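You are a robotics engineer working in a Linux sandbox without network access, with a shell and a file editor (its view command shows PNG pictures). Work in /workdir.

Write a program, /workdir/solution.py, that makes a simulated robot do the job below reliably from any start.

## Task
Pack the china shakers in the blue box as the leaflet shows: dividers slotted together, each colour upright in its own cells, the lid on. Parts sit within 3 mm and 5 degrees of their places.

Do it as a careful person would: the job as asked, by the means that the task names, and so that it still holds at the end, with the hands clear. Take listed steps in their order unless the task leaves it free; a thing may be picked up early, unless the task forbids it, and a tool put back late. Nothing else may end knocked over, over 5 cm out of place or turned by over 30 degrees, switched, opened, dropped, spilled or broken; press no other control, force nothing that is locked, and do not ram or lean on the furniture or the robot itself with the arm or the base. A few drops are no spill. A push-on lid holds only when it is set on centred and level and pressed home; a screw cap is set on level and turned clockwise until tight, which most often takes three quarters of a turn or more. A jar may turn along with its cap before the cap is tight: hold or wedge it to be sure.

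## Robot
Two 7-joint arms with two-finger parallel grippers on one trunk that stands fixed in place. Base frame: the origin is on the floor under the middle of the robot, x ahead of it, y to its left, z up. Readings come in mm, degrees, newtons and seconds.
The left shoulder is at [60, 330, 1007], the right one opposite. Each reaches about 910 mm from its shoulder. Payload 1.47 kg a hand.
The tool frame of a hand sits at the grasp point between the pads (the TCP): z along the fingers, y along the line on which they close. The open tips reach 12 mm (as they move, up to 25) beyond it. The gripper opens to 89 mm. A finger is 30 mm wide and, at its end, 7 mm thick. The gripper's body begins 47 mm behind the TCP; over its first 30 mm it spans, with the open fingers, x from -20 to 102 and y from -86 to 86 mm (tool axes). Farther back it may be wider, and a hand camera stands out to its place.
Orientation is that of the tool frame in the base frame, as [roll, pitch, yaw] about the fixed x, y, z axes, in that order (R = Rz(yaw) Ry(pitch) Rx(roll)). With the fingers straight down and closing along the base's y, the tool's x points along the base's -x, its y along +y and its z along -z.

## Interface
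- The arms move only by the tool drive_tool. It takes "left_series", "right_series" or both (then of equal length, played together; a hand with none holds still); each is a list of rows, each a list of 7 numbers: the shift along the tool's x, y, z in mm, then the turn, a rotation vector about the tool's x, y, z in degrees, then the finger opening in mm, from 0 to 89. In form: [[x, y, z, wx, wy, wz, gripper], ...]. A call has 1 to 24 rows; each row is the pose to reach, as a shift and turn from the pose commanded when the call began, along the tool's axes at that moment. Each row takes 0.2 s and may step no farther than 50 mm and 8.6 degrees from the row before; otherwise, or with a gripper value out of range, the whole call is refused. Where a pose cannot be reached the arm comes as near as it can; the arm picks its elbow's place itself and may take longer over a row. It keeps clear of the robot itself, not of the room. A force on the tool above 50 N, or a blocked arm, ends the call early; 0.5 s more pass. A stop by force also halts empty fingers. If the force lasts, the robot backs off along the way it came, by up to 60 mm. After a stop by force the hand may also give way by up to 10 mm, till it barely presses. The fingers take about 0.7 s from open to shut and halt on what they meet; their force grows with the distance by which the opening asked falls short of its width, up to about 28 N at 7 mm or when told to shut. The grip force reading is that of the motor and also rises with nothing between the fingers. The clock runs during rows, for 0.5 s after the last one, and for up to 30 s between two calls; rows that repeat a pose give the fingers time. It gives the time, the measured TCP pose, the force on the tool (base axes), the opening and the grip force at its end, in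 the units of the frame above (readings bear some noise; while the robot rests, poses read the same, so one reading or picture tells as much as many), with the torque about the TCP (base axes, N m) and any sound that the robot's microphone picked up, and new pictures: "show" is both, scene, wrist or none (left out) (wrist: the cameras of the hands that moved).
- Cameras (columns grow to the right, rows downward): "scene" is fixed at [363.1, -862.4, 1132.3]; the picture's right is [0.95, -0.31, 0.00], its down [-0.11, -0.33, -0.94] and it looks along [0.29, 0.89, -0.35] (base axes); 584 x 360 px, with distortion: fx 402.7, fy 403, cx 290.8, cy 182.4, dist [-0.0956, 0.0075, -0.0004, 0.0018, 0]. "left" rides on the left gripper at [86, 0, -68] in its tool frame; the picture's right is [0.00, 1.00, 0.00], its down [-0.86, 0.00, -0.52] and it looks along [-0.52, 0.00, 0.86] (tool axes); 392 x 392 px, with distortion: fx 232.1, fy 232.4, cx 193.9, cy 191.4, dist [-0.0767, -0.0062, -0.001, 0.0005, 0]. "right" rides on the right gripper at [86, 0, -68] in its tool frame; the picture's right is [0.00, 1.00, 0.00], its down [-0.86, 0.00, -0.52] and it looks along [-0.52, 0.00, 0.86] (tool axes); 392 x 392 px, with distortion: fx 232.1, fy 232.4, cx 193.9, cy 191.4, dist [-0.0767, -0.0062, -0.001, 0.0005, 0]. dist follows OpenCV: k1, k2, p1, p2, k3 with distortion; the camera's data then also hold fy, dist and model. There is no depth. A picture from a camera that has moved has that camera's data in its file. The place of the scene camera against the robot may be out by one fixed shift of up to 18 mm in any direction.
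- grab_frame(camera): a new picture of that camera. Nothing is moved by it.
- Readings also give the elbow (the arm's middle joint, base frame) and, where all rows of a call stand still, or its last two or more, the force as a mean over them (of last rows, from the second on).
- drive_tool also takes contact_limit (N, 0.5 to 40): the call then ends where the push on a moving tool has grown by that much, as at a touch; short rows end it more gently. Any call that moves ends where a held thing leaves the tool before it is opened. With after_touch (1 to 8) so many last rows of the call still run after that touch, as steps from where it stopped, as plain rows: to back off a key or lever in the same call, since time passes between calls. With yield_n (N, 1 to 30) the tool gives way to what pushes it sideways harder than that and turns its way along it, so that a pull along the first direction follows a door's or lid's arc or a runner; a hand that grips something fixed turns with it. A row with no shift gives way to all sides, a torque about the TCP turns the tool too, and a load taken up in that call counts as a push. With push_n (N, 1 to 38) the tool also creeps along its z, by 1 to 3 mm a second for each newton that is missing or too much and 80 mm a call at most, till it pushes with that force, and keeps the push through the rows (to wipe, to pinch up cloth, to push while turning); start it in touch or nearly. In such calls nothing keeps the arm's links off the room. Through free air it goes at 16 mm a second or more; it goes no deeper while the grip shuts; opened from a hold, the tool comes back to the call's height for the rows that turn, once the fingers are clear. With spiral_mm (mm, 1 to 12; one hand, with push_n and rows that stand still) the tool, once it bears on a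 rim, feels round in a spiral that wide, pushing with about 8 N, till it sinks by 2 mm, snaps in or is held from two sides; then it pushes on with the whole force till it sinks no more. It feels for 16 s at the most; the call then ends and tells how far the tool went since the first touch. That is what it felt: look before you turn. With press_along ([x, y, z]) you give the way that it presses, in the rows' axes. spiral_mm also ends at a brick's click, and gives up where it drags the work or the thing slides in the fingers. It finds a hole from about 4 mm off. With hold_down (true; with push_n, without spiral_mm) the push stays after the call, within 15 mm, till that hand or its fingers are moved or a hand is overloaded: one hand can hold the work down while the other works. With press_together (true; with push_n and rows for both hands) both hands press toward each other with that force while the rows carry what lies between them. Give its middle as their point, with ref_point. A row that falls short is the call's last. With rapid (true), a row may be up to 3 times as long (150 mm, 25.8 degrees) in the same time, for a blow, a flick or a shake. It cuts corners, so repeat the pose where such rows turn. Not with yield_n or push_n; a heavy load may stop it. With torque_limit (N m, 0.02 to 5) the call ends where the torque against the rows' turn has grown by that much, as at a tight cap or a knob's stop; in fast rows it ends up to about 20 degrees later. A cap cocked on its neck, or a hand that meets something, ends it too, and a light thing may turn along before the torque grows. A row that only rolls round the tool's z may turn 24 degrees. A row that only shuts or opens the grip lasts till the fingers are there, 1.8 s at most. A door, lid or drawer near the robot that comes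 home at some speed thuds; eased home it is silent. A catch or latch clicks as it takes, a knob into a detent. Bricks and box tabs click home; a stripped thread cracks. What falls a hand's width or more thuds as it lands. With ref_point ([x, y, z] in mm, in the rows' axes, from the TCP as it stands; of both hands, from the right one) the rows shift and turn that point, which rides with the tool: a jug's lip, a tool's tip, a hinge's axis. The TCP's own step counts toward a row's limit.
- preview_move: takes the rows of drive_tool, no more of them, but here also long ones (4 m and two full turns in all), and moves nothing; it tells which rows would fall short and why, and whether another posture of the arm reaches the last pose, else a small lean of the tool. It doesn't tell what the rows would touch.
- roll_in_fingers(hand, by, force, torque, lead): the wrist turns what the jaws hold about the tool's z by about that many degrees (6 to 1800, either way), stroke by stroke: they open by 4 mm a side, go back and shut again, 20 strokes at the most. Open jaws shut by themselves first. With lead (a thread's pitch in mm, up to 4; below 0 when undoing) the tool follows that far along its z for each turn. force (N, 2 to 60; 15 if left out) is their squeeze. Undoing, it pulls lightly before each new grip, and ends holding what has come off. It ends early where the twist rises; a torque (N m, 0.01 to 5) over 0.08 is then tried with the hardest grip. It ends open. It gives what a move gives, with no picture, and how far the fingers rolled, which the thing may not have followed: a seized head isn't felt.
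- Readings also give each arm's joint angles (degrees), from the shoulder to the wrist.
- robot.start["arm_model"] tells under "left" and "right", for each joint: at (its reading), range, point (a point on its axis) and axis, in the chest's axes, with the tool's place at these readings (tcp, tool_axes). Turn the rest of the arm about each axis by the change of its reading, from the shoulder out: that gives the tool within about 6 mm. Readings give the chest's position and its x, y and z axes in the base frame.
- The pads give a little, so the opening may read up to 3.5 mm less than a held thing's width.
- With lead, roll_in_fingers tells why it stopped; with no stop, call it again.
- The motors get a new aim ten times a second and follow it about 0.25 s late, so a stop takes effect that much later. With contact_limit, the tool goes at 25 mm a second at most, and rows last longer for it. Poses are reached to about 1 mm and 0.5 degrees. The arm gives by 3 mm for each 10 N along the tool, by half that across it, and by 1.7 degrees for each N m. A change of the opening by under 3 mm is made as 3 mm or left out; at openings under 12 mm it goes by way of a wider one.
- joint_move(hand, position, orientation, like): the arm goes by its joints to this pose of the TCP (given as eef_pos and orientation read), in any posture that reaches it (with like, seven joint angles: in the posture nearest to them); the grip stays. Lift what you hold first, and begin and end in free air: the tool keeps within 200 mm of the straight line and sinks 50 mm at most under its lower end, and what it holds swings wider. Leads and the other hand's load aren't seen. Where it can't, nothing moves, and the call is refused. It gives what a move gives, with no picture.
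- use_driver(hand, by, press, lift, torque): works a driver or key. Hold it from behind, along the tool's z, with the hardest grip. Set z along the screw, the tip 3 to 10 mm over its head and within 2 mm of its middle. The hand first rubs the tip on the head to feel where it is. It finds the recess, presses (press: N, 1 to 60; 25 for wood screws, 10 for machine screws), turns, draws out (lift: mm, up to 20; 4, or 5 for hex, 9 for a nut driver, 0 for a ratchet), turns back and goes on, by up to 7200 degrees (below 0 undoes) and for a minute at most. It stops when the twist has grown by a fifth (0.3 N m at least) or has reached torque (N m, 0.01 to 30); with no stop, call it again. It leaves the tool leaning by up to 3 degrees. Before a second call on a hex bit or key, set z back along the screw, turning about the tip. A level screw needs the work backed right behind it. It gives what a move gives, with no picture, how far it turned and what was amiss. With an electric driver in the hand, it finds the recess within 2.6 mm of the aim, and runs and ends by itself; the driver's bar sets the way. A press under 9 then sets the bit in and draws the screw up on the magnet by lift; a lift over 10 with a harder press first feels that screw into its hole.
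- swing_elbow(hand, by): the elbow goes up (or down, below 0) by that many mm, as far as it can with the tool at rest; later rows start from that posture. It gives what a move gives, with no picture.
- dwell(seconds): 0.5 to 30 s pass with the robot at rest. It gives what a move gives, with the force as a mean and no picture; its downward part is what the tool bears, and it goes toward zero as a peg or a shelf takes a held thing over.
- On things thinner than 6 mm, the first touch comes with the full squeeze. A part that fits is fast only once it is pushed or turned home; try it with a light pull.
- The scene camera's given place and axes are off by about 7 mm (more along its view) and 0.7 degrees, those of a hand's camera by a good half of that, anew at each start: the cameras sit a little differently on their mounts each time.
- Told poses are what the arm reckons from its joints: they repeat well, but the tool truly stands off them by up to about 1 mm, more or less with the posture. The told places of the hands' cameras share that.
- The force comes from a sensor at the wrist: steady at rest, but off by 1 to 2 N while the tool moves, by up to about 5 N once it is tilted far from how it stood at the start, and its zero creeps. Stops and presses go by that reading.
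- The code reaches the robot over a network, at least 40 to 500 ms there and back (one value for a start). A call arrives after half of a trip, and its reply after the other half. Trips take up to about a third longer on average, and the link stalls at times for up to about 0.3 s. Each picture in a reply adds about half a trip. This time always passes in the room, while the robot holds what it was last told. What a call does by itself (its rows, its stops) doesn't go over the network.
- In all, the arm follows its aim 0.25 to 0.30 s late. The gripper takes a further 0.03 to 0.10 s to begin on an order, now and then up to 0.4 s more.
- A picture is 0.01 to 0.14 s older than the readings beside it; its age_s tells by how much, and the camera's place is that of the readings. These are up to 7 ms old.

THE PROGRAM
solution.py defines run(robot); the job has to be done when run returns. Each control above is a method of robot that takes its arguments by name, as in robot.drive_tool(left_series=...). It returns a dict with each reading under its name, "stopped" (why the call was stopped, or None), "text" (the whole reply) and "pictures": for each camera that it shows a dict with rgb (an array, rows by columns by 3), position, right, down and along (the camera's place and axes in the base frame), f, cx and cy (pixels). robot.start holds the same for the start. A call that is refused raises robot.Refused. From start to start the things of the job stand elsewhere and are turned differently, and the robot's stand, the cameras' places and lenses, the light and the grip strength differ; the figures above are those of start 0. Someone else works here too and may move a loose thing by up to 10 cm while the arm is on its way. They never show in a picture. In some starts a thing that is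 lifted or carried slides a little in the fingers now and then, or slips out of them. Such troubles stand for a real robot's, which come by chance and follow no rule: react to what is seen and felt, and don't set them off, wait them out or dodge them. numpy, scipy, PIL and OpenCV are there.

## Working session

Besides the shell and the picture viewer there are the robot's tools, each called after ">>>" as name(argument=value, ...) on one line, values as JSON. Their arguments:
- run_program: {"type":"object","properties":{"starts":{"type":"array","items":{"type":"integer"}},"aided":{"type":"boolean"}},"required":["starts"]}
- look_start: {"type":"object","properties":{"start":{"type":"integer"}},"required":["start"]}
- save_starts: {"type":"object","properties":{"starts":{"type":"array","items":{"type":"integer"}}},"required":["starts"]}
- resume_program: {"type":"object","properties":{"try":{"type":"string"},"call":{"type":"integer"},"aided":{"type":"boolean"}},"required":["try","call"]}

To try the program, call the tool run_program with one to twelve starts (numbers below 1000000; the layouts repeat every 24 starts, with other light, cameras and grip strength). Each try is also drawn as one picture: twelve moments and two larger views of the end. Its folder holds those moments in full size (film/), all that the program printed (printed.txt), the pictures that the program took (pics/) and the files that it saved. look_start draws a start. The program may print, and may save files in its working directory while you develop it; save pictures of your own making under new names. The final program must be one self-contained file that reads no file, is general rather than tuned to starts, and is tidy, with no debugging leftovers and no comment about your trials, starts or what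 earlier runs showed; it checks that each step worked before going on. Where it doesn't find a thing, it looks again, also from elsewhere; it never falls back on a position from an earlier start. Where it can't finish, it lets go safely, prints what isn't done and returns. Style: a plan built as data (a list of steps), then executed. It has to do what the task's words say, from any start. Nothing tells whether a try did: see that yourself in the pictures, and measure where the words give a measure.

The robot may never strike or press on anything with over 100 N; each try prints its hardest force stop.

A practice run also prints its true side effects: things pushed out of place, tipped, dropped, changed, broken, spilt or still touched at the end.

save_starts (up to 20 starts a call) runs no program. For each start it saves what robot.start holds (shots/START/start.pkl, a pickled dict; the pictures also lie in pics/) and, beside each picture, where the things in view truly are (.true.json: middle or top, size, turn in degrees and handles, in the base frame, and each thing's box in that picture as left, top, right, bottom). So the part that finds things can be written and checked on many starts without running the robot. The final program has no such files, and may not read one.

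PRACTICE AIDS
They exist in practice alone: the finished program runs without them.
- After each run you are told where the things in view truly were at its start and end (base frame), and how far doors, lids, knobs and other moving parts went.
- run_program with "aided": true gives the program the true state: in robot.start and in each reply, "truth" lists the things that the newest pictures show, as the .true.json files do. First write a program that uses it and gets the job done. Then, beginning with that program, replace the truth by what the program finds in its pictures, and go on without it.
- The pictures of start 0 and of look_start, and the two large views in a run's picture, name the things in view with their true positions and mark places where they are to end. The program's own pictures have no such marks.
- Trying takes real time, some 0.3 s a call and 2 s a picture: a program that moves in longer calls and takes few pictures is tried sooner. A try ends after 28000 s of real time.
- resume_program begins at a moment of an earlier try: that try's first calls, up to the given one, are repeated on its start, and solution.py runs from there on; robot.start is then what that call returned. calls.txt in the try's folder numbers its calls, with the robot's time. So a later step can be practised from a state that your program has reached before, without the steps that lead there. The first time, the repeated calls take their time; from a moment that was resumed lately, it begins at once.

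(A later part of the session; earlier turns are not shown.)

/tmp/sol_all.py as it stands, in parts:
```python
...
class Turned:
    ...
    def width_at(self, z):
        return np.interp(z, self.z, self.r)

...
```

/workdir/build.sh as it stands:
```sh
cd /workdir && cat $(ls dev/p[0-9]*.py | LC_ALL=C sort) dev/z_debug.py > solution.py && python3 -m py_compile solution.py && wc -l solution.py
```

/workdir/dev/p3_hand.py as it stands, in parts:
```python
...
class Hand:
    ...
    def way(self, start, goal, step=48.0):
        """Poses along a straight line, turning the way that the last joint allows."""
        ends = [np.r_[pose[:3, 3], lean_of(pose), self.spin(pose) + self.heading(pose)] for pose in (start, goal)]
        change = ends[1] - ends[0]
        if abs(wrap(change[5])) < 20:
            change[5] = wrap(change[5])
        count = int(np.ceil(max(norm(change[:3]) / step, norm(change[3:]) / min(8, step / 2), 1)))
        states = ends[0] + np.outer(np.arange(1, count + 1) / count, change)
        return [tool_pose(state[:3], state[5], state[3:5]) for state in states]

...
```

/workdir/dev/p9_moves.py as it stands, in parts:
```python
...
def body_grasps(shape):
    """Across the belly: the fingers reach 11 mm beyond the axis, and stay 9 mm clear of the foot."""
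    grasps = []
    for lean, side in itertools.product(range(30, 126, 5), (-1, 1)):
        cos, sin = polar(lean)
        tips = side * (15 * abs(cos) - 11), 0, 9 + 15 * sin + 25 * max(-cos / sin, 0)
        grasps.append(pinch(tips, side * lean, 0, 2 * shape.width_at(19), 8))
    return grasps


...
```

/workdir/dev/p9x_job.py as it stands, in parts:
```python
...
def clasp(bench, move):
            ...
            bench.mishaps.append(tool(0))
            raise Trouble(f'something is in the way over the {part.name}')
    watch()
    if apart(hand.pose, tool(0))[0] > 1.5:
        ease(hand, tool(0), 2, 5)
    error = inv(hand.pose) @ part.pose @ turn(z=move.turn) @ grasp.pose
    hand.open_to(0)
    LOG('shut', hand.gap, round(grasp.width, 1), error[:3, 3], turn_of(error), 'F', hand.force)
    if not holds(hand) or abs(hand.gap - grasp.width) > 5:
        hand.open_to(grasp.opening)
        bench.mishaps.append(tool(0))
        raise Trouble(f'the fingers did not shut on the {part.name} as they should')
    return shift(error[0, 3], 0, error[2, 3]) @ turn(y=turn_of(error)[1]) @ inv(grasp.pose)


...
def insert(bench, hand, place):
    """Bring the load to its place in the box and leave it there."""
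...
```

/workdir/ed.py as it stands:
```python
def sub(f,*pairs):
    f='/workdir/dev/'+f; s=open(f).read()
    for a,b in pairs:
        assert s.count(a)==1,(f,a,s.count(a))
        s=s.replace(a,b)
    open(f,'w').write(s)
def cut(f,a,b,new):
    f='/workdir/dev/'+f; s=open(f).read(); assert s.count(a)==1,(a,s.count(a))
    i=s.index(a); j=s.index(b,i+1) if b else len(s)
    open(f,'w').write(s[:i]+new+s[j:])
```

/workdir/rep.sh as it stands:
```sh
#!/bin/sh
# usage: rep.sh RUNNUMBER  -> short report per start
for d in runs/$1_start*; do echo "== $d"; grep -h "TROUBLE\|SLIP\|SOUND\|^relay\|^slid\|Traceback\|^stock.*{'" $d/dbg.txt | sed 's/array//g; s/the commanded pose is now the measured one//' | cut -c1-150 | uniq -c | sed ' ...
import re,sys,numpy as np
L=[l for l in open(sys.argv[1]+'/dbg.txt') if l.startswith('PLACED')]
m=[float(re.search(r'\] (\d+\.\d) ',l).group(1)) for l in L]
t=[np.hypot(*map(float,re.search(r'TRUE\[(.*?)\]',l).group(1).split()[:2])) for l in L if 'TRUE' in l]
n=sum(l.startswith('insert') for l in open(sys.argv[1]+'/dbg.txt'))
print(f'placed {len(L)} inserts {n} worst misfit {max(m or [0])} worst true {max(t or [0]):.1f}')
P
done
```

>>> run_program(starts=[60,62,68,35,33,24,25], aided=true)

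```text
start 60: the program ran to its end; ended at 303 s after 149 calls; force stops 0; side effects: sh black1 is still touched; picture: runs/019_start60/film.png
truly, at the start (base frame, mm): blue shaker box middle [632.0, 154.0, 763.0], turned -77.0 degrees; long divider middle [765.0, -170.0, 768.0], turned -90.0 degrees; long divider middle [798.0, -170.0, 768.0], turned -90.0 degrees; short divider middle [554.0, 439.0, 768.0], turned -85.0 degrees; short divider middle [584.0, 442.0, 768.0], turned -85.0 degrees; short divider middle [614.0, 444.0, 768.0], turned -85.0 degrees; red china shaker middle [862.0, -148.0, 771.0], turned 94.0 degrees; red china shaker middle [569.0, -98.0, 779.0], turned -15.0 degrees; yellow china shaker middle [707.0, -227.0, 779.0], turned 4.0 degrees; yellow china shaker middle [644.0, -137.0, 779.0], turned -90.0 degrees; blue china shaker middle [530.0, -209.0, 775.0], turned -28.0 degrees; blue china shaker middle [642.0, 8.0, 755.0], turned -167.0 degrees; green china shaker middle [557.0, 38.0, 756.0], turned -169.0 degrees; green china shaker middle [869.0, -243.0, 771.0], turned 14.0 degrees; white china shaker middle [769.0, 21.0, 757.0], turned -158.0 degrees; white china shaker middle [644.0, -203.0, 779.0], turned -90.0 degrees
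truly, at the end (base frame, mm): blue shaker box middle [632.0, 154.0, 763.0], turned -77.0 degrees; long divider middle [765.0, -170.0, 768.0], turned -90.0 degrees; long divider middle [798.0, -170.0, 768.0], turned -90.0 degrees; short divider middle [554.0, 439.0, 768.0], turned -85.0 degrees; short divider middle [584.0, 442.0, 768.0], turned -85.0 degrees; short divider middle [614.0, 444.0, 768.0], turned -85.0 degrees; red china shaker middle [862.0, -148.0, 771.0], turned 94.0 degrees; red china shaker middle [569.0, -98.0, 779.0], turned -15.0 degrees; yellow china shaker middle [707.0, -227.0, 779.0], turned 4.0 degrees; yellow china shaker middle [644.0, -137.0, 779.0], turned -90.0 degrees; blue china shaker middle [621.0, -61.0, 779.0], turned 4.0 degrees; blue china shaker middle [642.0, 8.0, 755.0], turned -167.0 degrees; green china shaker middle [557.0, 38.0, 756.0], turned -169.0 degrees; green china shaker middle [869.0, -243.0, 771.0], turned 14.0 degrees; white china shaker middle [769.0, 21.0, 757.0], turned -158.0 degrees; white china shaker middle [644.0, -203.0, 779.0], turned -90.0 degrees
row 1 steps farther than a row can; nothing moved
row 1 steps farther than a row can; nothing moved
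row 1 steps farther than a row can; nothing moved
row 1 steps farther than a row can; nothing moved
row 1 steps farther than a row can; nothing moved
row 1 steps farther than a row can; nothing moved
row 1 steps farther than a row can; nothing moved
row 1 steps farther than a row can; nothing moved
row 1 steps farther than a row can; nothing moved
row 1 steps farther than a row can; nothing moved
Not done: long divider, long divider, short divider, short divider, short divider, red, red, yellow, yellow, blue, blue, green, green, white, white, black, black, lid

start 62: the program ran to its end; ended at 295 s after 118 calls; force stops 0; side effects: sh black1 is still touched; picture: runs/019_start62/film.png
truly, at the start (base frame, mm): blue shaker box middle [597.0, 114.0, 763.0], turned 105.0 degrees; long divider middle [765.0, -220.0, 768.0], turned -90.0 degrees; long divider middle [798.0, -220.0, 768.0], turned -90.0 degrees; short divider middle [547.0, 386.0, 768.0], turned -90.0 degrees; short divider middle [577.0, 387.0, 768.0], turned -90.0 degrees; short divider middle [607.0, 387.0, 768.0], turned -90.0 degrees; red china shaker middle [848.0, -162.0, 771.0], turned 62.0 degrees; red china shaker middle [562.0, -104.0, 779.0], turned -180.0 degrees; yellow china shaker middle [708.0, -253.0, 779.0], turned -90.0 degrees; yellow china shaker middle [652.0, -210.0, 779.0], turned -10.0 degrees; blue china shaker middle [580.0, -253.0, 779.0], turned -90.0 degrees; blue china shaker middle [730.0, -39.0, 755.0], turned -1.0 degrees; green china shaker middle [639.0, -17.0, 756.0], turned -9.0 degrees; green china shaker middle [851.0, -240.0, 771.0], turned 1.0 degrees; white china shaker middle [580.0, -187.0, 779.0], turned -90.0 degrees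; white china shaker middle [719.0, -330.0, 779.0], turned -56.0 degrees
truly, at the end (base frame, mm): blue shaker box middle [597.0, 114.0, 763.0], turned 105.0 degrees; long divider middle [765.0, -220.0, 768.0], turned -90.0 degrees; long divider middle [798.0, -220.0, 768.0], turned -90.0 degrees; short divider middle [547.0, 386.0, 768.0], turned -90.0 degrees; short divider middle [577.0, 387.0, 768.0], turned -90.0 degrees; short divider middle [607.0, 387.0, 768.0], turned -90.0 degrees; red china shaker middle [848.0, -162.0, 771.0], turned 62.0 degrees; red china shaker middle [562.0, -104.0, 779.0], turned -180.0 degrees; yellow china shaker middle [708.0, -253.0, 779.0], turned -90.0 degrees; yellow china shaker middle [652.0, -210.0, 779.0], turned -10.0 degrees; blue china shaker middle [580.0, -253.0, 779.0], turned -90.0 degrees; blue china shaker middle [730.0, -39.0, 755.0], turned -1.0 degrees; green china shaker middle [639.0, -17.0, 756.0], turned -9.0 degrees; green china shaker middle [851.0, -240.0, 771.0], turned 1.0 degrees; white china shaker middle [580.0, -187.0, 779.0], turned -90.0 degrees; white china shaker middle [719.0, -330.0, 779.0], turned -56.0 degrees
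row 3 steps farther than a row can; nothing moved
row 3 steps farther than a row can; nothing moved
row 3 steps farther than a row can; nothing moved
row 3 steps farther than a row can; nothing moved
row 3 steps farther than a row can; nothing moved
row 3 steps farther than a row can; nothing moved
row 3 steps farther than a row can; nothing moved
row 3 steps farther than a row can; nothing moved
row 3 steps farther than a row can; nothing moved
row 3 steps farther than a row can; nothing moved
Not done: long divider, long divider, short divider, short divider, short divider, red, red, yellow, yellow, blue, blue, green, green, white, white, black, black, lid

start 68: the program ran to its end; ended at 619 s after 260 calls; force stops 0; side effects: sh blue1 is still touched; picture: runs/019_start68/film.png
truly, at the start (base frame, mm): blue shaker box middle [674.0, 95.0, 763.0], turned 108.0 degrees; long divider middle [765.0, -220.0, 768.0], turned -90.0 degrees; long divider middle [798.0, -220.0, 768.0], turned -90.0 degrees; short divider middle [560.0, 390.0, 768.0], turned -90.0 degrees; short divider middle [590.0, 390.0, 768.0], turned -90.0 degrees; short divider middle [620.0, 390.0, 768.0], turned -90.0 degrees; red china shaker middle [644.0, -319.0, 779.0], turned -90.0 degrees; red china shaker middle [509.0, -43.0, 759.0], turned -136.0 degrees; yellow china shaker middle [708.0, -253.0, 779.0], turned -90.0 degrees; yellow china shaker middle [644.0, -187.0, 779.0], turned -90.0 degrees; blue china shaker middle [557.0, -254.0, 779.0], turned 13.0 degrees; blue china shaker middle [790.0, -406.0, 755.0], turned 5.0 degrees; green china shaker middle [691.0, -38.0, 765.0], turned 76.0 degrees; green china shaker middle [708.0, -319.0,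 779.0], turned -90.0 degrees; white china shaker middle [580.0, -187.0, 779.0], turned -90.0 degrees; white china shaker middle [644.0, -253.0, 779.0], turned -90.0 degrees
truly, at the end (base frame, mm): blue shaker box middle [674.0, 95.0, 763.0], turned 108.0 degrees; long divider middle [765.0, -220.0, 768.0], turned -90.0 degrees; long divider middle [798.0, -220.0, 768.0], turned -90.0 degrees; short divider middle [560.0, 390.0, 768.0], turned -90.0 degrees; short divider middle [590.0, 390.0, 768.0], turned -90.0 degrees; short divider middle [620.0, 390.0, 768.0], turned -90.0 degrees; red china shaker middle [644.0, -319.0, 779.0], turned -90.0 degrees; red china shaker middle [661.0, 557.0, 771.0], turned -151.0 degrees; yellow china shaker middle [708.0, -253.0, 779.0], turned -90.0 degrees; yellow china shaker middle [644.0, -187.0, 779.0], turned -90.0 degrees; blue china shaker middle [601.0, -120.0, 779.0], turned 13.0 degrees; blue china shaker middle [600.0, -442.0, 844.0], turned -89.0 degrees; green china shaker middle [691.0, -38.0, 765.0], turned 76.0 degrees; green china shaker middle [708.0, -319.0, 779.0], turned -90.0 degrees; white china shaker middle [580.0, -187.0, 779.0], turned -90.0 degrees; white china shaker middle [644.0, -253.0, 779.0], turned -90.0 degrees
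something is in the way over the blue
the fingers did not shut on the blue as they should
row 3 steps farther than a row can; nothing moved
row 1 steps farther than a row can; nothing moved
row 1 steps farther than a row can; nothing moved
row 1 steps farther than a row can; nothing moved
row 1 steps farther than a row can; nothing moved
row 1 steps farther than a row can; nothing moved
row 1 steps farther than a row can; nothing moved
row 1 steps farther than a row can; nothing moved
Not done: long divider, long divider, short divider, short divider, short divider, red, red, yellow, yellow, blue, blue, green, green, white, white, black, black, lid

start 35: the program ran to its end; ended at 1608 s after 680 calls; force stops 0; side effects: none; picture: runs/019_start35/film.png
truly, at the start (base frame, mm): blue shaker box middle [644.0, 158.0, 763.0], turned -86.0 degrees; long divider middle [765.0, -170.0, 768.0], turned -90.0 degrees; long divider middle [798.0, -170.0, 768.0], turned -90.0 degrees; short divider middle [560.0, 440.0, 768.0], turned -90.0 degrees; short divider middle [590.0, 440.0, 768.0], turned -90.0 degrees; short divider middle [620.0, 440.0, 768.0], turned -90.0 degrees; red china shaker middle [696.0, -292.0, 779.0], turned -135.0 degrees; red china shaker middle [508.0, 2.0, 759.0], turned -131.0 degrees; yellow china shaker middle [708.0, -203.0, 779.0], turned -90.0 degrees; yellow china shaker middle [644.0, -137.0, 779.0], turned -90.0 degrees; blue china shaker middle [566.0, -219.0, 779.0], turned -100.0 degrees; blue china shaker middle [703.0, -47.0, 779.0], turned -66.0 degrees; green china shaker middle [656.0, 21.0, 756.0], turned 144.0 degrees; green china shaker middle [854.0, -161.0, 771.0], turned 51.0 degrees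; white china shaker middle [795.0, -353.0, 757.0], turned 6.0 degrees; white china shaker middle [644.0, -203.0, 779.0], turned -90.0 degrees
truly, at the end (base frame, mm): blue shaker box middle [644.0, 158.0, 763.0], turned -86.0 degrees; long divider middle [765.0, -170.0, 768.0], turned -90.0 degrees; long divider middle [798.0, -170.0, 768.0], turned -90.0 degrees; short divider middle [560.0, 440.0, 768.0], turned -90.0 degrees; short divider middle [590.0, 440.0, 768.0], turned -90.0 degrees; short divider middle [620.0, 440.0, 768.0], turned -90.0 degrees; red china shaker middle [696.0, -292.0, 779.0], turned -135.0 degrees; red china shaker middle [897.0, -341.0, 771.0], turned 80.0 degrees; yellow china shaker middle [708.0, -203.0, 779.0], turned -90.0 degrees; yellow china shaker middle [644.0, -137.0, 779.0], turned -90.0 degrees; blue china shaker middle [566.0, -219.0, 779.0], turned -100.0 degrees; blue china shaker middle [703.0, -47.0, 779.0], turned -66.0 degrees; green china shaker middle [619.0, -404.0, 756.0], turned -144.0 degrees; green china shaker middle [854.0, -161.0, 771.0], turned 51.0 degrees; white china shaker middle [575.0, -122.0, 779.0], turned 45.0 degrees; white china shaker middle [644.0, -203.0, 779.0], turned -90.0 degrees
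row 1 steps farther than a row can; nothing moved
row 1 steps farther than a row can; nothing moved
row 1 steps farther than a row can; nothing moved
row 1 steps farther than a row can; nothing moved
row 1 steps farther than a row can; nothing moved
row 3 steps farther than a row can; nothing moved
row 1 steps farther than a row can; nothing moved
row 1 steps farther than a row can; nothing moved
row 1 steps farther than a row can; nothing moved
Not done: long divider, long divider, short divider, short divider, short divider, red, red, yellow, yellow, blue, blue, green, green, white, white, black, black, lid

start 33: the program ran to its end; ended at 2798 s after 1206 calls; force stops 0; side effects: none; picture: runs/019_start33/film.png
truly, at the start (base frame, mm): blue shaker box middle [635.0, 79.0, 763.0], turned 93.0 degrees; long divider middle [758.0, -244.0, 768.0], turned -94.0 degrees; long divider middle [791.0, -247.0, 768.0], turned -94.0 degrees; short divider middle [566.0, 369.0, 768.0], turned -87.0 degrees; short divider middle [595.0, 371.0, 768.0], turned -87.0 degrees; short divider middle [625.0, 373.0, 768.0], turned -87.0 degrees; red china shaker middle [630.0, -335.0, 779.0], turned -94.0 degrees; red china shaker middle [588.0, -104.0, 779.0], turned -82.0 degrees; yellow china shaker middle [708.0, -265.0, 779.0], turned -170.0 degrees; yellow china shaker middle [626.0, -190.0, 779.0], turned -163.0 degrees; blue china shaker middle [733.0, -52.0, 755.0], turned 163.0 degrees; blue china shaker middle [791.0, -92.0, 775.0], turned 77.0 degrees; green china shaker middle [658.0, -103.0, 779.0], turned -54.0 degrees; green china shaker middle [694.0, -339.0, 779.0], turned -94.0 degrees; white china shaker middle [552.0, -188.0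, 779.0], turned 177.0 degrees; white china shaker middle [635.0, -269.0, 779.0], turned -94.0 degrees
truly, at the end (base frame, mm): blue shaker box middle [639.0, 78.0, 763.0], turned 93.0 degrees; long divider middle [664.0, 80.0, 764.0], turned -87.0 degrees; long divider middle [614.0, 77.0, 764.0], turned -87.0 degrees; short divider middle [636.0, 128.0, 764.0], turned -177.0 degrees; short divider middle [639.0, 79.0, 764.0], turned -178.0 degrees; short divider middle [642.0, 30.0, 764.0], turned -177.0 degrees; red china shaker middle [683.0, 155.0, 775.0], turned -61.0 degrees; red china shaker middle [686.0, 107.0, 775.0], turned -110.0 degrees; yellow china shaker middle [692.0, 7.0, 775.0], turned -121.0 degrees; yellow china shaker middle [689.0, 57.0, 775.0], turned -159.0 degrees; blue china shaker middle [635.0, 152.0, 775.0], turned -159.0 degrees; blue china shaker middle [637.0, 102.0, 775.0], turned 40.0 degrees; green china shaker middle [641.0, 54.0, 775.0], turned -60.0 degrees; green china shaker middle [644.0, 5.0, 775.0], turned -90.0 degrees; white china shaker middle [587.0, 100.0, 775.0], turned 113.0 degrees; white china shaker middle [584.0, 149.0, 775.0], turned -76.0 degrees
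the fingers did not shut on the blue as they should
the fingers did not shut on the blue as they should
the fingers did not shut on the blue as they should
the fingers did not shut on the blue as they should
the fingers did not shut on the blue as they should
the fingers did not shut on the blue as they should
the fingers did not shut on the blue as they should
the left hand did not arrive (stopped in row 6 (left hand): the held thing left the tool; the commanded pose is now the measured one)
The box is packed and closed.

start 24: the program ran to its end; ended at 182 s after 92 calls; force stops 0; side effects: sh red1 is still touched; picture: runs/019_start24/film.png
truly, at the start (base frame, mm): blue shaker box middle [685.0, 63.0, 763.0], turned 86.0 degrees; long divider middle [770.0, -221.0, 768.0], turned -91.0 degrees; long divider middle [803.0, -222.0, 768.0], turned -91.0 degrees; short divider middle [554.0, 385.0, 768.0], turned -82.0 degrees; short divider middle [584.0, 389.0, 768.0], turned -82.0 degrees; short divider middle [614.0, 393.0, 768.0], turned -82.0 degrees; red china shaker middle [647.0, -318.0, 779.0], turned -91.0 degrees; red china shaker middle [499.0, -78.0, 759.0], turned 84.0 degrees; yellow china shaker middle [712.0, -253.0, 779.0], turned -91.0 degrees; yellow china shaker middle [868.0, -199.0, 771.0], turned -88.0 degrees; blue china shaker middle [584.0, -250.0, 779.0], turned -91.0 degrees; blue china shaker middle [715.0, -121.0, 779.0], turned -91.0 degrees; green china shaker middle [652.0, -150.0, 779.0], turned 161.0 degrees; green china shaker middle [726.0, -344.0, 779.0], turned -169.0 degrees; white china shaker middle [574.0, -180.0, 779.0], turned 158.0 degrees; white china shaker middle [648.0, -252.0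, 779.0], turned -91.0 degrees
truly, at the end (base frame, mm): blue shaker box middle [685.0, 63.0, 763.0], turned 86.0 degrees; long divider middle [770.0, -221.0, 768.0], turned -91.0 degrees; long divider middle [803.0, -222.0, 768.0], turned -91.0 degrees; short divider middle [614.0, 393.0, 768.0], turned -82.0 degrees; red china shaker middle [647.0, -318.0, 779.0], turned -91.0 degrees; red china shaker middle [499.0, -78.0, 849.0], turned 83.0 degrees; yellow china shaker middle [712.0, -253.0, 779.0], turned -91.0 degrees; yellow china shaker middle [868.0, -199.0, 771.0], turned -88.0 degrees; blue china shaker middle [584.0, -250.0, 779.0], turned -91.0 degrees; blue china shaker middle [715.0, -121.0, 779.0], turned -91.0 degrees; green china shaker middle [652.0, -150.0, 779.0], turned 161.0 degrees; green china shaker middle [726.0, -344.0, 779.0], turned -169.0 degrees; white china shaker middle [574.0, -180.0, 779.0], turned 158.0 degrees; white china shaker middle [648.0, -252.0, 779.0], turned -91.0 degrees; black china shaker middle [714.0, -187.0, 779.0], turned -91.0 degrees; black china shaker middle [581.0, -440.0, 758.0], turned -15.0 degrees
row 6 steps farther than a row can; nothing moved
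row 6 steps farther than a row can; nothing moved
row 6 steps farther than a row can; nothing moved
row 6 steps farther than a row can; nothing moved
row 6 steps farther than a row can; nothing moved
row 6 steps farther than a row can; nothing moved
row 6 steps farther than a row can; nothing moved
row 6 steps farther than a row can; nothing moved
row 6 steps farther than a row can; nothing moved
row 6 steps farther than a row can; nothing moved
Not done: long divider, long divider, short divider, short divider, short divider, red, red, yellow, yellow, blue, blue, green, green, white, white, black, black, lid

start 25: the program ran to its end; ended at 1910 s after 949 calls; force stops 0; side effects: none; picture: runs/019_start25/film.png
truly, at the start (base frame, mm): blue shaker box middle [639.0, 73.0, 763.0], turned 15.0 degrees; long divider middle [765.0, -220.0, 768.0], turned -90.0 degrees; long divider middle [798.0, -220.0, 768.0], turned -90.0 degrees; short divider middle [559.0, 349.0, 768.0], turned -80.0 degrees; short divider middle [589.0, 354.0, 768.0], turned -80.0 degrees; short divider middle [618.0, 359.0, 768.0], turned -80.0 degrees; red china shaker middle [653.0, -302.0, 779.0], turned 174.0 degrees; red china shaker middle [562.0, -94.0, 779.0], turned -54.0 degrees; yellow china shaker middle [721.0, -278.0, 779.0], turned -175.0 degrees; yellow china shaker middle [858.0, -177.0, 771.0], turned -68.0 degrees; blue china shaker middle [554.0, -259.0, 779.0], turned 119.0 degrees; blue china shaker middle [776.0, -33.0, 755.0], turned 179.0 degrees; green china shaker middle [644.0, -98.0, 779.0], turned 159.0 degrees; green china shaker middle [870.0, -256.0, 771.0], turned -169.0 degrees; white china shaker middle [580.0, -187.0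, 779.0], turned -90.0 degrees; white china shaker middle [721.0, -340.0, 779.0], turned 58.0 degrees
truly, at the end (base frame, mm): blue shaker box middle [641.0, 73.0, 763.0], turned 15.0 degrees; long divider middle [648.0, 49.0, 764.0], turned -165.0 degrees; long divider middle [635.0, 97.0, 764.0], turned -165.0 degrees; short divider middle [689.0, 85.0, 764.0], turned -75.0 degrees; short divider middle [641.0, 73.0, 764.0], turned -75.0 degrees; short divider middle [594.0, 60.0, 764.0], turned -75.0 degrees; red china shaker middle [676.0, 31.0, 775.0], turned 173.0 degrees; red china shaker middle [724.0, 45.0, 775.0], turned -69.0 degrees; yellow china shaker middle [630.0, 18.0, 775.0], turned -101.0 degrees; yellow china shaker middle [581.0, 7.0, 775.0], turned -83.0 degrees; blue china shaker middle [664.0, 79.0, 775.0], turned 103.0 degrees; blue china shaker middle [712.0, 93.0, 775.0], turned 127.0 degrees; green china shaker middle [616.0, 67.0, 775.0], turned -112.0 degrees; green china shaker middle [569.0, 55.0, 775.0], turned -49.0 degrees; white china shaker middle [698.0, 141.0, 775.0], turned -105.0 degrees; white china shaker middle [651.0, 126.0, 775.0], turned 118.0 degrees
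the fingers did not shut on the blue as they should
the fingers did not shut on the blue as they should
the fingers did not shut on the blue as they should
the fingers did not shut on the blue as they should
the fingers did not shut on the blue as they should
the fingers did not shut on the blue as they should
The box is packed and closed.
```

```bash
cd /workdir; grep -B7 "did not shut\|in the way" runs/019_start25/dbg.txt runs/019_start33/dbg.txt runs/019_start68/dbg.txt | grep "clasp\|shut \|ease\|TROUBLE" | sed 's/runs.019_start//; s/dbg.txt//' | cut -c1-160; grep -m1 -B4 "steps farther" runs/019_start24/dbg.txt runs/019_start60/dbg.txt | cut -c1-200;  grep -h "^shut" runs/019*/dbg.txt | awk '{print $2,$3}' | sort | uniq -c | sort -k3 -n | awk '{printf "%s:%s/%s  ",$1,$2,$3}'
```

```text
25/-clasp right blue [773.5 -32.4 755.5] 98 lean [14.9 1.4] spin 67 cost 31.5 218.1
25/-shut 33.6 27.7 [0.2 -0.3 0.3] [-0. 0.1 -0.2] F [0.2 -0.3 0.1]
25/:TROUBLE the fingers did not shut on the blue as they should
25/-clasp right blue [772.9 -32.1 757.2] 99 lean [14.9 5.8] spin -113 cost 30.1 343.8
25/-shut 33.6 27.7 [-0.2 -0. 0.3] [-0.1 -0.2 -0.3] F [0.5 -0.7 0.2]
25/:TROUBLE the fingers did not shut on the blue as they should
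25/-clasp right blue [772.2 -30.8 756.5] 97 lean [14.9 2.2] spin -114 cost 36.4 473.0
25/-shut 33.9 27.7 [-0.5 0.6 0.3] [-0. 0.3 -0.3] F [0.4 -0.7 0.3]
25/:TROUBLE the fingers did not shut on the blue as they should
25/-clasp right blue [772.7 -30.2 757.2] 99 lean [14.9 5.] spin 66 cost 37.3 601.5
25/-shut 33.3 27.7 [-0.7 0.4 0.7] [-0.2 0. 0.1] F [0.3 -0.8 0.3]
25/:TROUBLE the fingers did not shut on the blue as they should
25/-clasp right blue [772. -30.6 756.5] 98 lean [15.1 5.9] spin -114 cost 43.0 729.8
25/-shut 33.6 27.7 [-0. -0.1 0.3] [0. -0. 0.1] F [0.1 -0.9 0.4]
25/:TROUBLE the fingers did not shut on the blue as they should
25/-clasp right blue [600.4 -479.9 755.6] 96 lean [-30.5 0.7] spin 14 cost 24.4 901.8
25/-shut 33.3 27.7 [-0.7 -0.6 0.2] [0.2 -0.1 0.1] F [0.3 -0.9 -0.2]
25/:TROUBLE the fingers did not shut on the blue as they should
33/-clasp right blue [735.2 -50.8 755.8] 97 lean [0.9 12.8] spin -116 cost 29.8 283.7
33/-shut 32.8 27.7 [0.2 -0.8 -0.3] [0.2 -0.2 -0.2] F [0.2 -0.1 0.2]
33/:TROUBLE the fingers did not shut on the blue as they should
33/-clasp right blue [734.8 -51.2 755.6] 97 lean [0.7 3.5] spin 64 cost 30.4 460.8
33/-shut 33.3 27.7 [-0.1 0.4 0.5] [0.5 -0.1 -0.1] F [0.2 -0.3 0.2]
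33/:TROUBLE the fingers did not shut on the blue as they should
33/-clasp right blue [734.8 -50.8 756.1] 97 lean [1. 13.1] spin -117 cost 34.1 633.0
33/-shut 32.8 27.7 [0.2 0. 0.1] [-0.2 -0. -0.] F [-0.3 -0.6 0.]
33/:TROUBLE the fingers did not shut on the blue as they should
33/-clasp right blue [734.7 -51. 755.9] 97 lean [0.6 7.5] spin 64 cost 36.8 804.8
33/-shut 33.3 27.7 [-0.4 -0.1 -0.1] [0.1 0. 0.3] F [-0.3 -0.4 0.3]
33/:TROUBLE the fingers did not shut on the blue as they should
33/-clasp right blue [599.3 -461.3 756.4] 98 lean [-28.5 -16.4] spin 43 cost 26.9 1029.7
33/-shut 34.1 27.7 [-0.3 0.4 0.1] [-0. 0.2 -0.] F [-0.9 0.9 0.]
33/:TROUBLE the fingers did not shut on the blue as they should
33/-clasp right blue [599. -461. 755.3] 98 lean [-28.8 -16.4] spin 43 cost 33.3 1209.1
33/-shut 34.1 27.7 [-0.1 -0. 0.8] [0.2 0.1 0.1] F [-0.8 0.6 -0.1]
33/:TROUBLE the fingers did not shut on the blue as they should
33/-clasp right blue [598.8 -461.1 755.4] 98 lean [-28.6 -16.2] spin 43 cost 38.8 1387.0
33/-shut 34.1 27.7 [-0.2 0.4 0.5] [0. 0.3 0.2] F [-1.1 0.6 -0.6]
33/:TROUBLE the fingers did not shut on the blue as they should
68/-clasp right blue [788.8 -404.9 755.4] 98 lean [14.9 -1.] spin -81 cost 29.2 235.8
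68/-ease row 9 (right hand): F changed by as much [0.1 0.5 2.5] 0.2 F [-0.1 -0.1 0.9] gap 44.1
68/:TROUBLE something is in the way over the blue
68/-clasp right blue [788.6 -404.8 755.8] 98 lean [14.9 -0.6] spin 99 cost 29.1 372.2
68/-ease None [0.6 0.8 1.1] 0.3 F [0.7 0.2 1.7] gap 43.7
68/-shut 33.8 27.7 [-0.6 -0.2 0.9] [-0.2 0.3 -0.1] F [-1. 0.4 3.8]
68/:TROUBLE the fingers did not shut on the blue as they should
runs/019_start24/dbg.txt-#2 see red [501. -78.7 759.4] 89 0.83 136 true[-2. 0.7 -0.4] t90
runs/019_start24/dbg.txt-#3 see red [500.9 -78.6 759.4] 89 0.76 136 true[-1.9 0.6 -0.4] t90
runs/019_start24/dbg.txt-shut 37.7 37.1 [-0.4 -0.4 0.8] [-0.2 -0.2 0.2] F [-0.1 0.7 1.8]
runs/019_start24/dbg.txt-#4 grip red [0.5 0.2 -0.6] [-0. -0. -0.] 0.7 true[-2.3 0.2 0.1] t90
runs/019_start24/dbg.txt:TROUBLE row 6 steps farther than a row can; nothing moved
--
runs/019_start60/dbg.txt-#16 see black [618.9 -380.2 757.7] 97 0.88 118 
runs/019_start60/dbg.txt-#17 see black [619. -380.3 757.6] 97 0.88 110 
runs/019_start60/dbg.txt-shut 37.4 37.0 [-0.4 0.1 -0.1] [0. -0.3 -0.3] F [-0.1 -0.7 -0.2]
runs/019_start60/dbg.txt-#18 grip black [0. -0. -0.] [-0. 0. 0.] 0.86 
runs/019_start60/dbg.txt:TROUBLE row 1 steps farther than a row can; nothing moved
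1:3.3/3  4:2.7/3  5:2.9/3  1:14.0/12  1:14.1/12  1:21.9/22.0  2:21.6/22.0  2:22.1/22.0  1:23.4/23.6  2:23.7/23.6  3:24.0/23.6  4:23.9/23.6  1:24.0/23.8  2:23.7/23.8  4:23.9/23.8  1:27.6/27.4  1:28.3/27.4  1:28.8/27.4  1:28.9/27.4  1:32.1/27.7  1:32.3/27.7  1:32.5/27.7  1:32.7/27.7  1:33.8/27.7  1:33.9/27.7  2:32.8/27.7  3:33.6/27.7  3:34.1/27.7  4:33.3/27.7  1:29.7/29.6  1:30.0/29.6  3:29.9/29.6  1:29.5/30.0  1:30.0/30.0  1:31.2/30.4  1:31.5/30.4  1:32.0/30.4  1:32.1/30.4  4:32.5/30.4  1:37.9/36.0  4:36.0/36.0  4:36.4/36.0  1:37.4/37.0  1:38.1/37.0  2:37.9/37.0  2:38.0/37.0  1:37.6/37.1  2:37.7/37.1  1:61.9/62.0  
```

```bash
cd /workdir; cat > /tmp/e.py <<'P'
import sys; sys.path.insert(0,'/workdir')
from ed import *
sub('p3_hand.py',("min(8, step / 2)","min(6.8, step / 2)"))
sub('p9_moves.py',("2 * shape.width_at(19), 8))","shape.width_at(19) + shape.r.max(), 8))"))
sub('p9x_job.py',("abs(hand.gap - grasp.width) > 5","abs(hand.gap - grasp.width) > 6"))
P
python3 /tmp/e.py; sh build.sh; python3 -c "import solution"; ./rep.sh 019 | grep -v "steps farther" | sed -n '/start25/,/start60/p' | cut -c1-110
```

```text
2153 solution.py
== runs/019_start25
relay blue (([640., -400., 740.]), 0)
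relay black (([740., -420., 740.]), 0)
relay red (([640., -220., 748.]), 0)
relay blue (([553.4, -475.3, 759.5]), 98)
TROUBLE the fingers did not shut on the blue as they should
relay blue (([626.5, -495.3, 760.2]), 99)
TROUBLE the fingers did not shut on the blue as they should
relay blue (([626.6, -495.4, 759.4]), 97)
TROUBLE the fingers did not shut on the blue as they should
relay blue (([600. , -510.6, 760.8]), 99)
TROUBLE the fingers did not shut on the blue as they should
relay blue (([626.6, -495.3, 759.7]), 98)
TROUBLE the fingers did not shut on the blue as they should
relay blue (([569.3, -480. , 759.4]), 98)
relay blue (([575.3, -458.7, 742.9]), 9)
TROUBLE the fingers did not shut on the blue as they should
relay blue (([575.3, -458.7, 742.9]), 9)
placed 18 inserts 18 worst misfit 0.9 worst true 1.7
== runs/019_start33
relay white (([660., -420., 740.]), 0)
relay red (([720., -140., 748.]), 0)
relay green (([660., -140., 748.]), 0)
relay blue (([740., -420., 740.]), 0)
relay blue (([630.8, -460. , 759.4]), 97)
TROUBLE the fingers did not shut on the blue as they should
stock 22 13 {'black': 1} 372.3
relay blue (([584.6, -506.7, 759.4]), 97)
TROUBLE the fingers did not shut on the blue as they should
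stock 22 13 {'black': 1} 543.7
relay blue (([630.8, -480. , 759.4]), 97)
TROUBLE the fingers did not shut on the blue as they should
stock 22 13 {'black': 1} 715.2
relay blue (([584.6, -506.6, 759.4]), 97)
TROUBLE the fingers did not shut on the blue as they should
stock 22 13 {'black': 1} 887.7
relay blue (([573.3, -475.4, 759.4]), 96)
relay blue (([575.3, -458.7, 742.9]), 9)
TROUBLE the fingers did not shut on the blue as they should
stock 22 13 {'black': 1} 1114.7
relay blue (([575.3, -458.7, 742.9]), 9)
TROUBLE the fingers did not shut on the blue as they should
stock 22 13 {'black': 1} 1293.0
relay blue (([575.3, -458.7, 742.9]), 9)
TROUBLE the fingers did not shut on the blue as they should
stock 22 13 {'black': 1} 1473.2
relay blue (([575.3, -458.7, 742.9]), 9)
SLIP None 23.7
TROUBLE the left hand did not arrive (stopped in row 6 (left hand): the held thing left the tool; )
placed 21 inserts 21 worst misfit 2.0 worst true 4.4
== runs/019_start35
stock 22 20 {'black': 1} 83.6
relay red (([615.8, -62.4, 750.9]), 9)
relay black (([593.4, -344.7, 762.6]), 98)
relay black (([615.8, -62.4, 750.3]), 9)
relay white (([593.2, -344.5, 759.3]), 94)
relay white (([575.3, -121.3, 750.9]), 9)
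relay green (([650.1, -400. , 764.]), 104)
relay green (([620. , -264.8, 749.9]), 9)
relay green (([620. , -264.8, 749.9]), 9)
relay green (([620. , -264.8, 749.9]), 9)
relay green (([620. , -264.8, 749.9]), 9)
relay green (([620. , -264.8, 749.9]), 9)
relay green (([620. , -264.8, 749.9]), 9)
relay green (([620. , -264.8, 749.9]), 9)
relay green (([620. , -264.8, 749.9]), 9)
placed 0 inserts 0 worst misfit 0 worst true 0.0
== runs/019_start60
```

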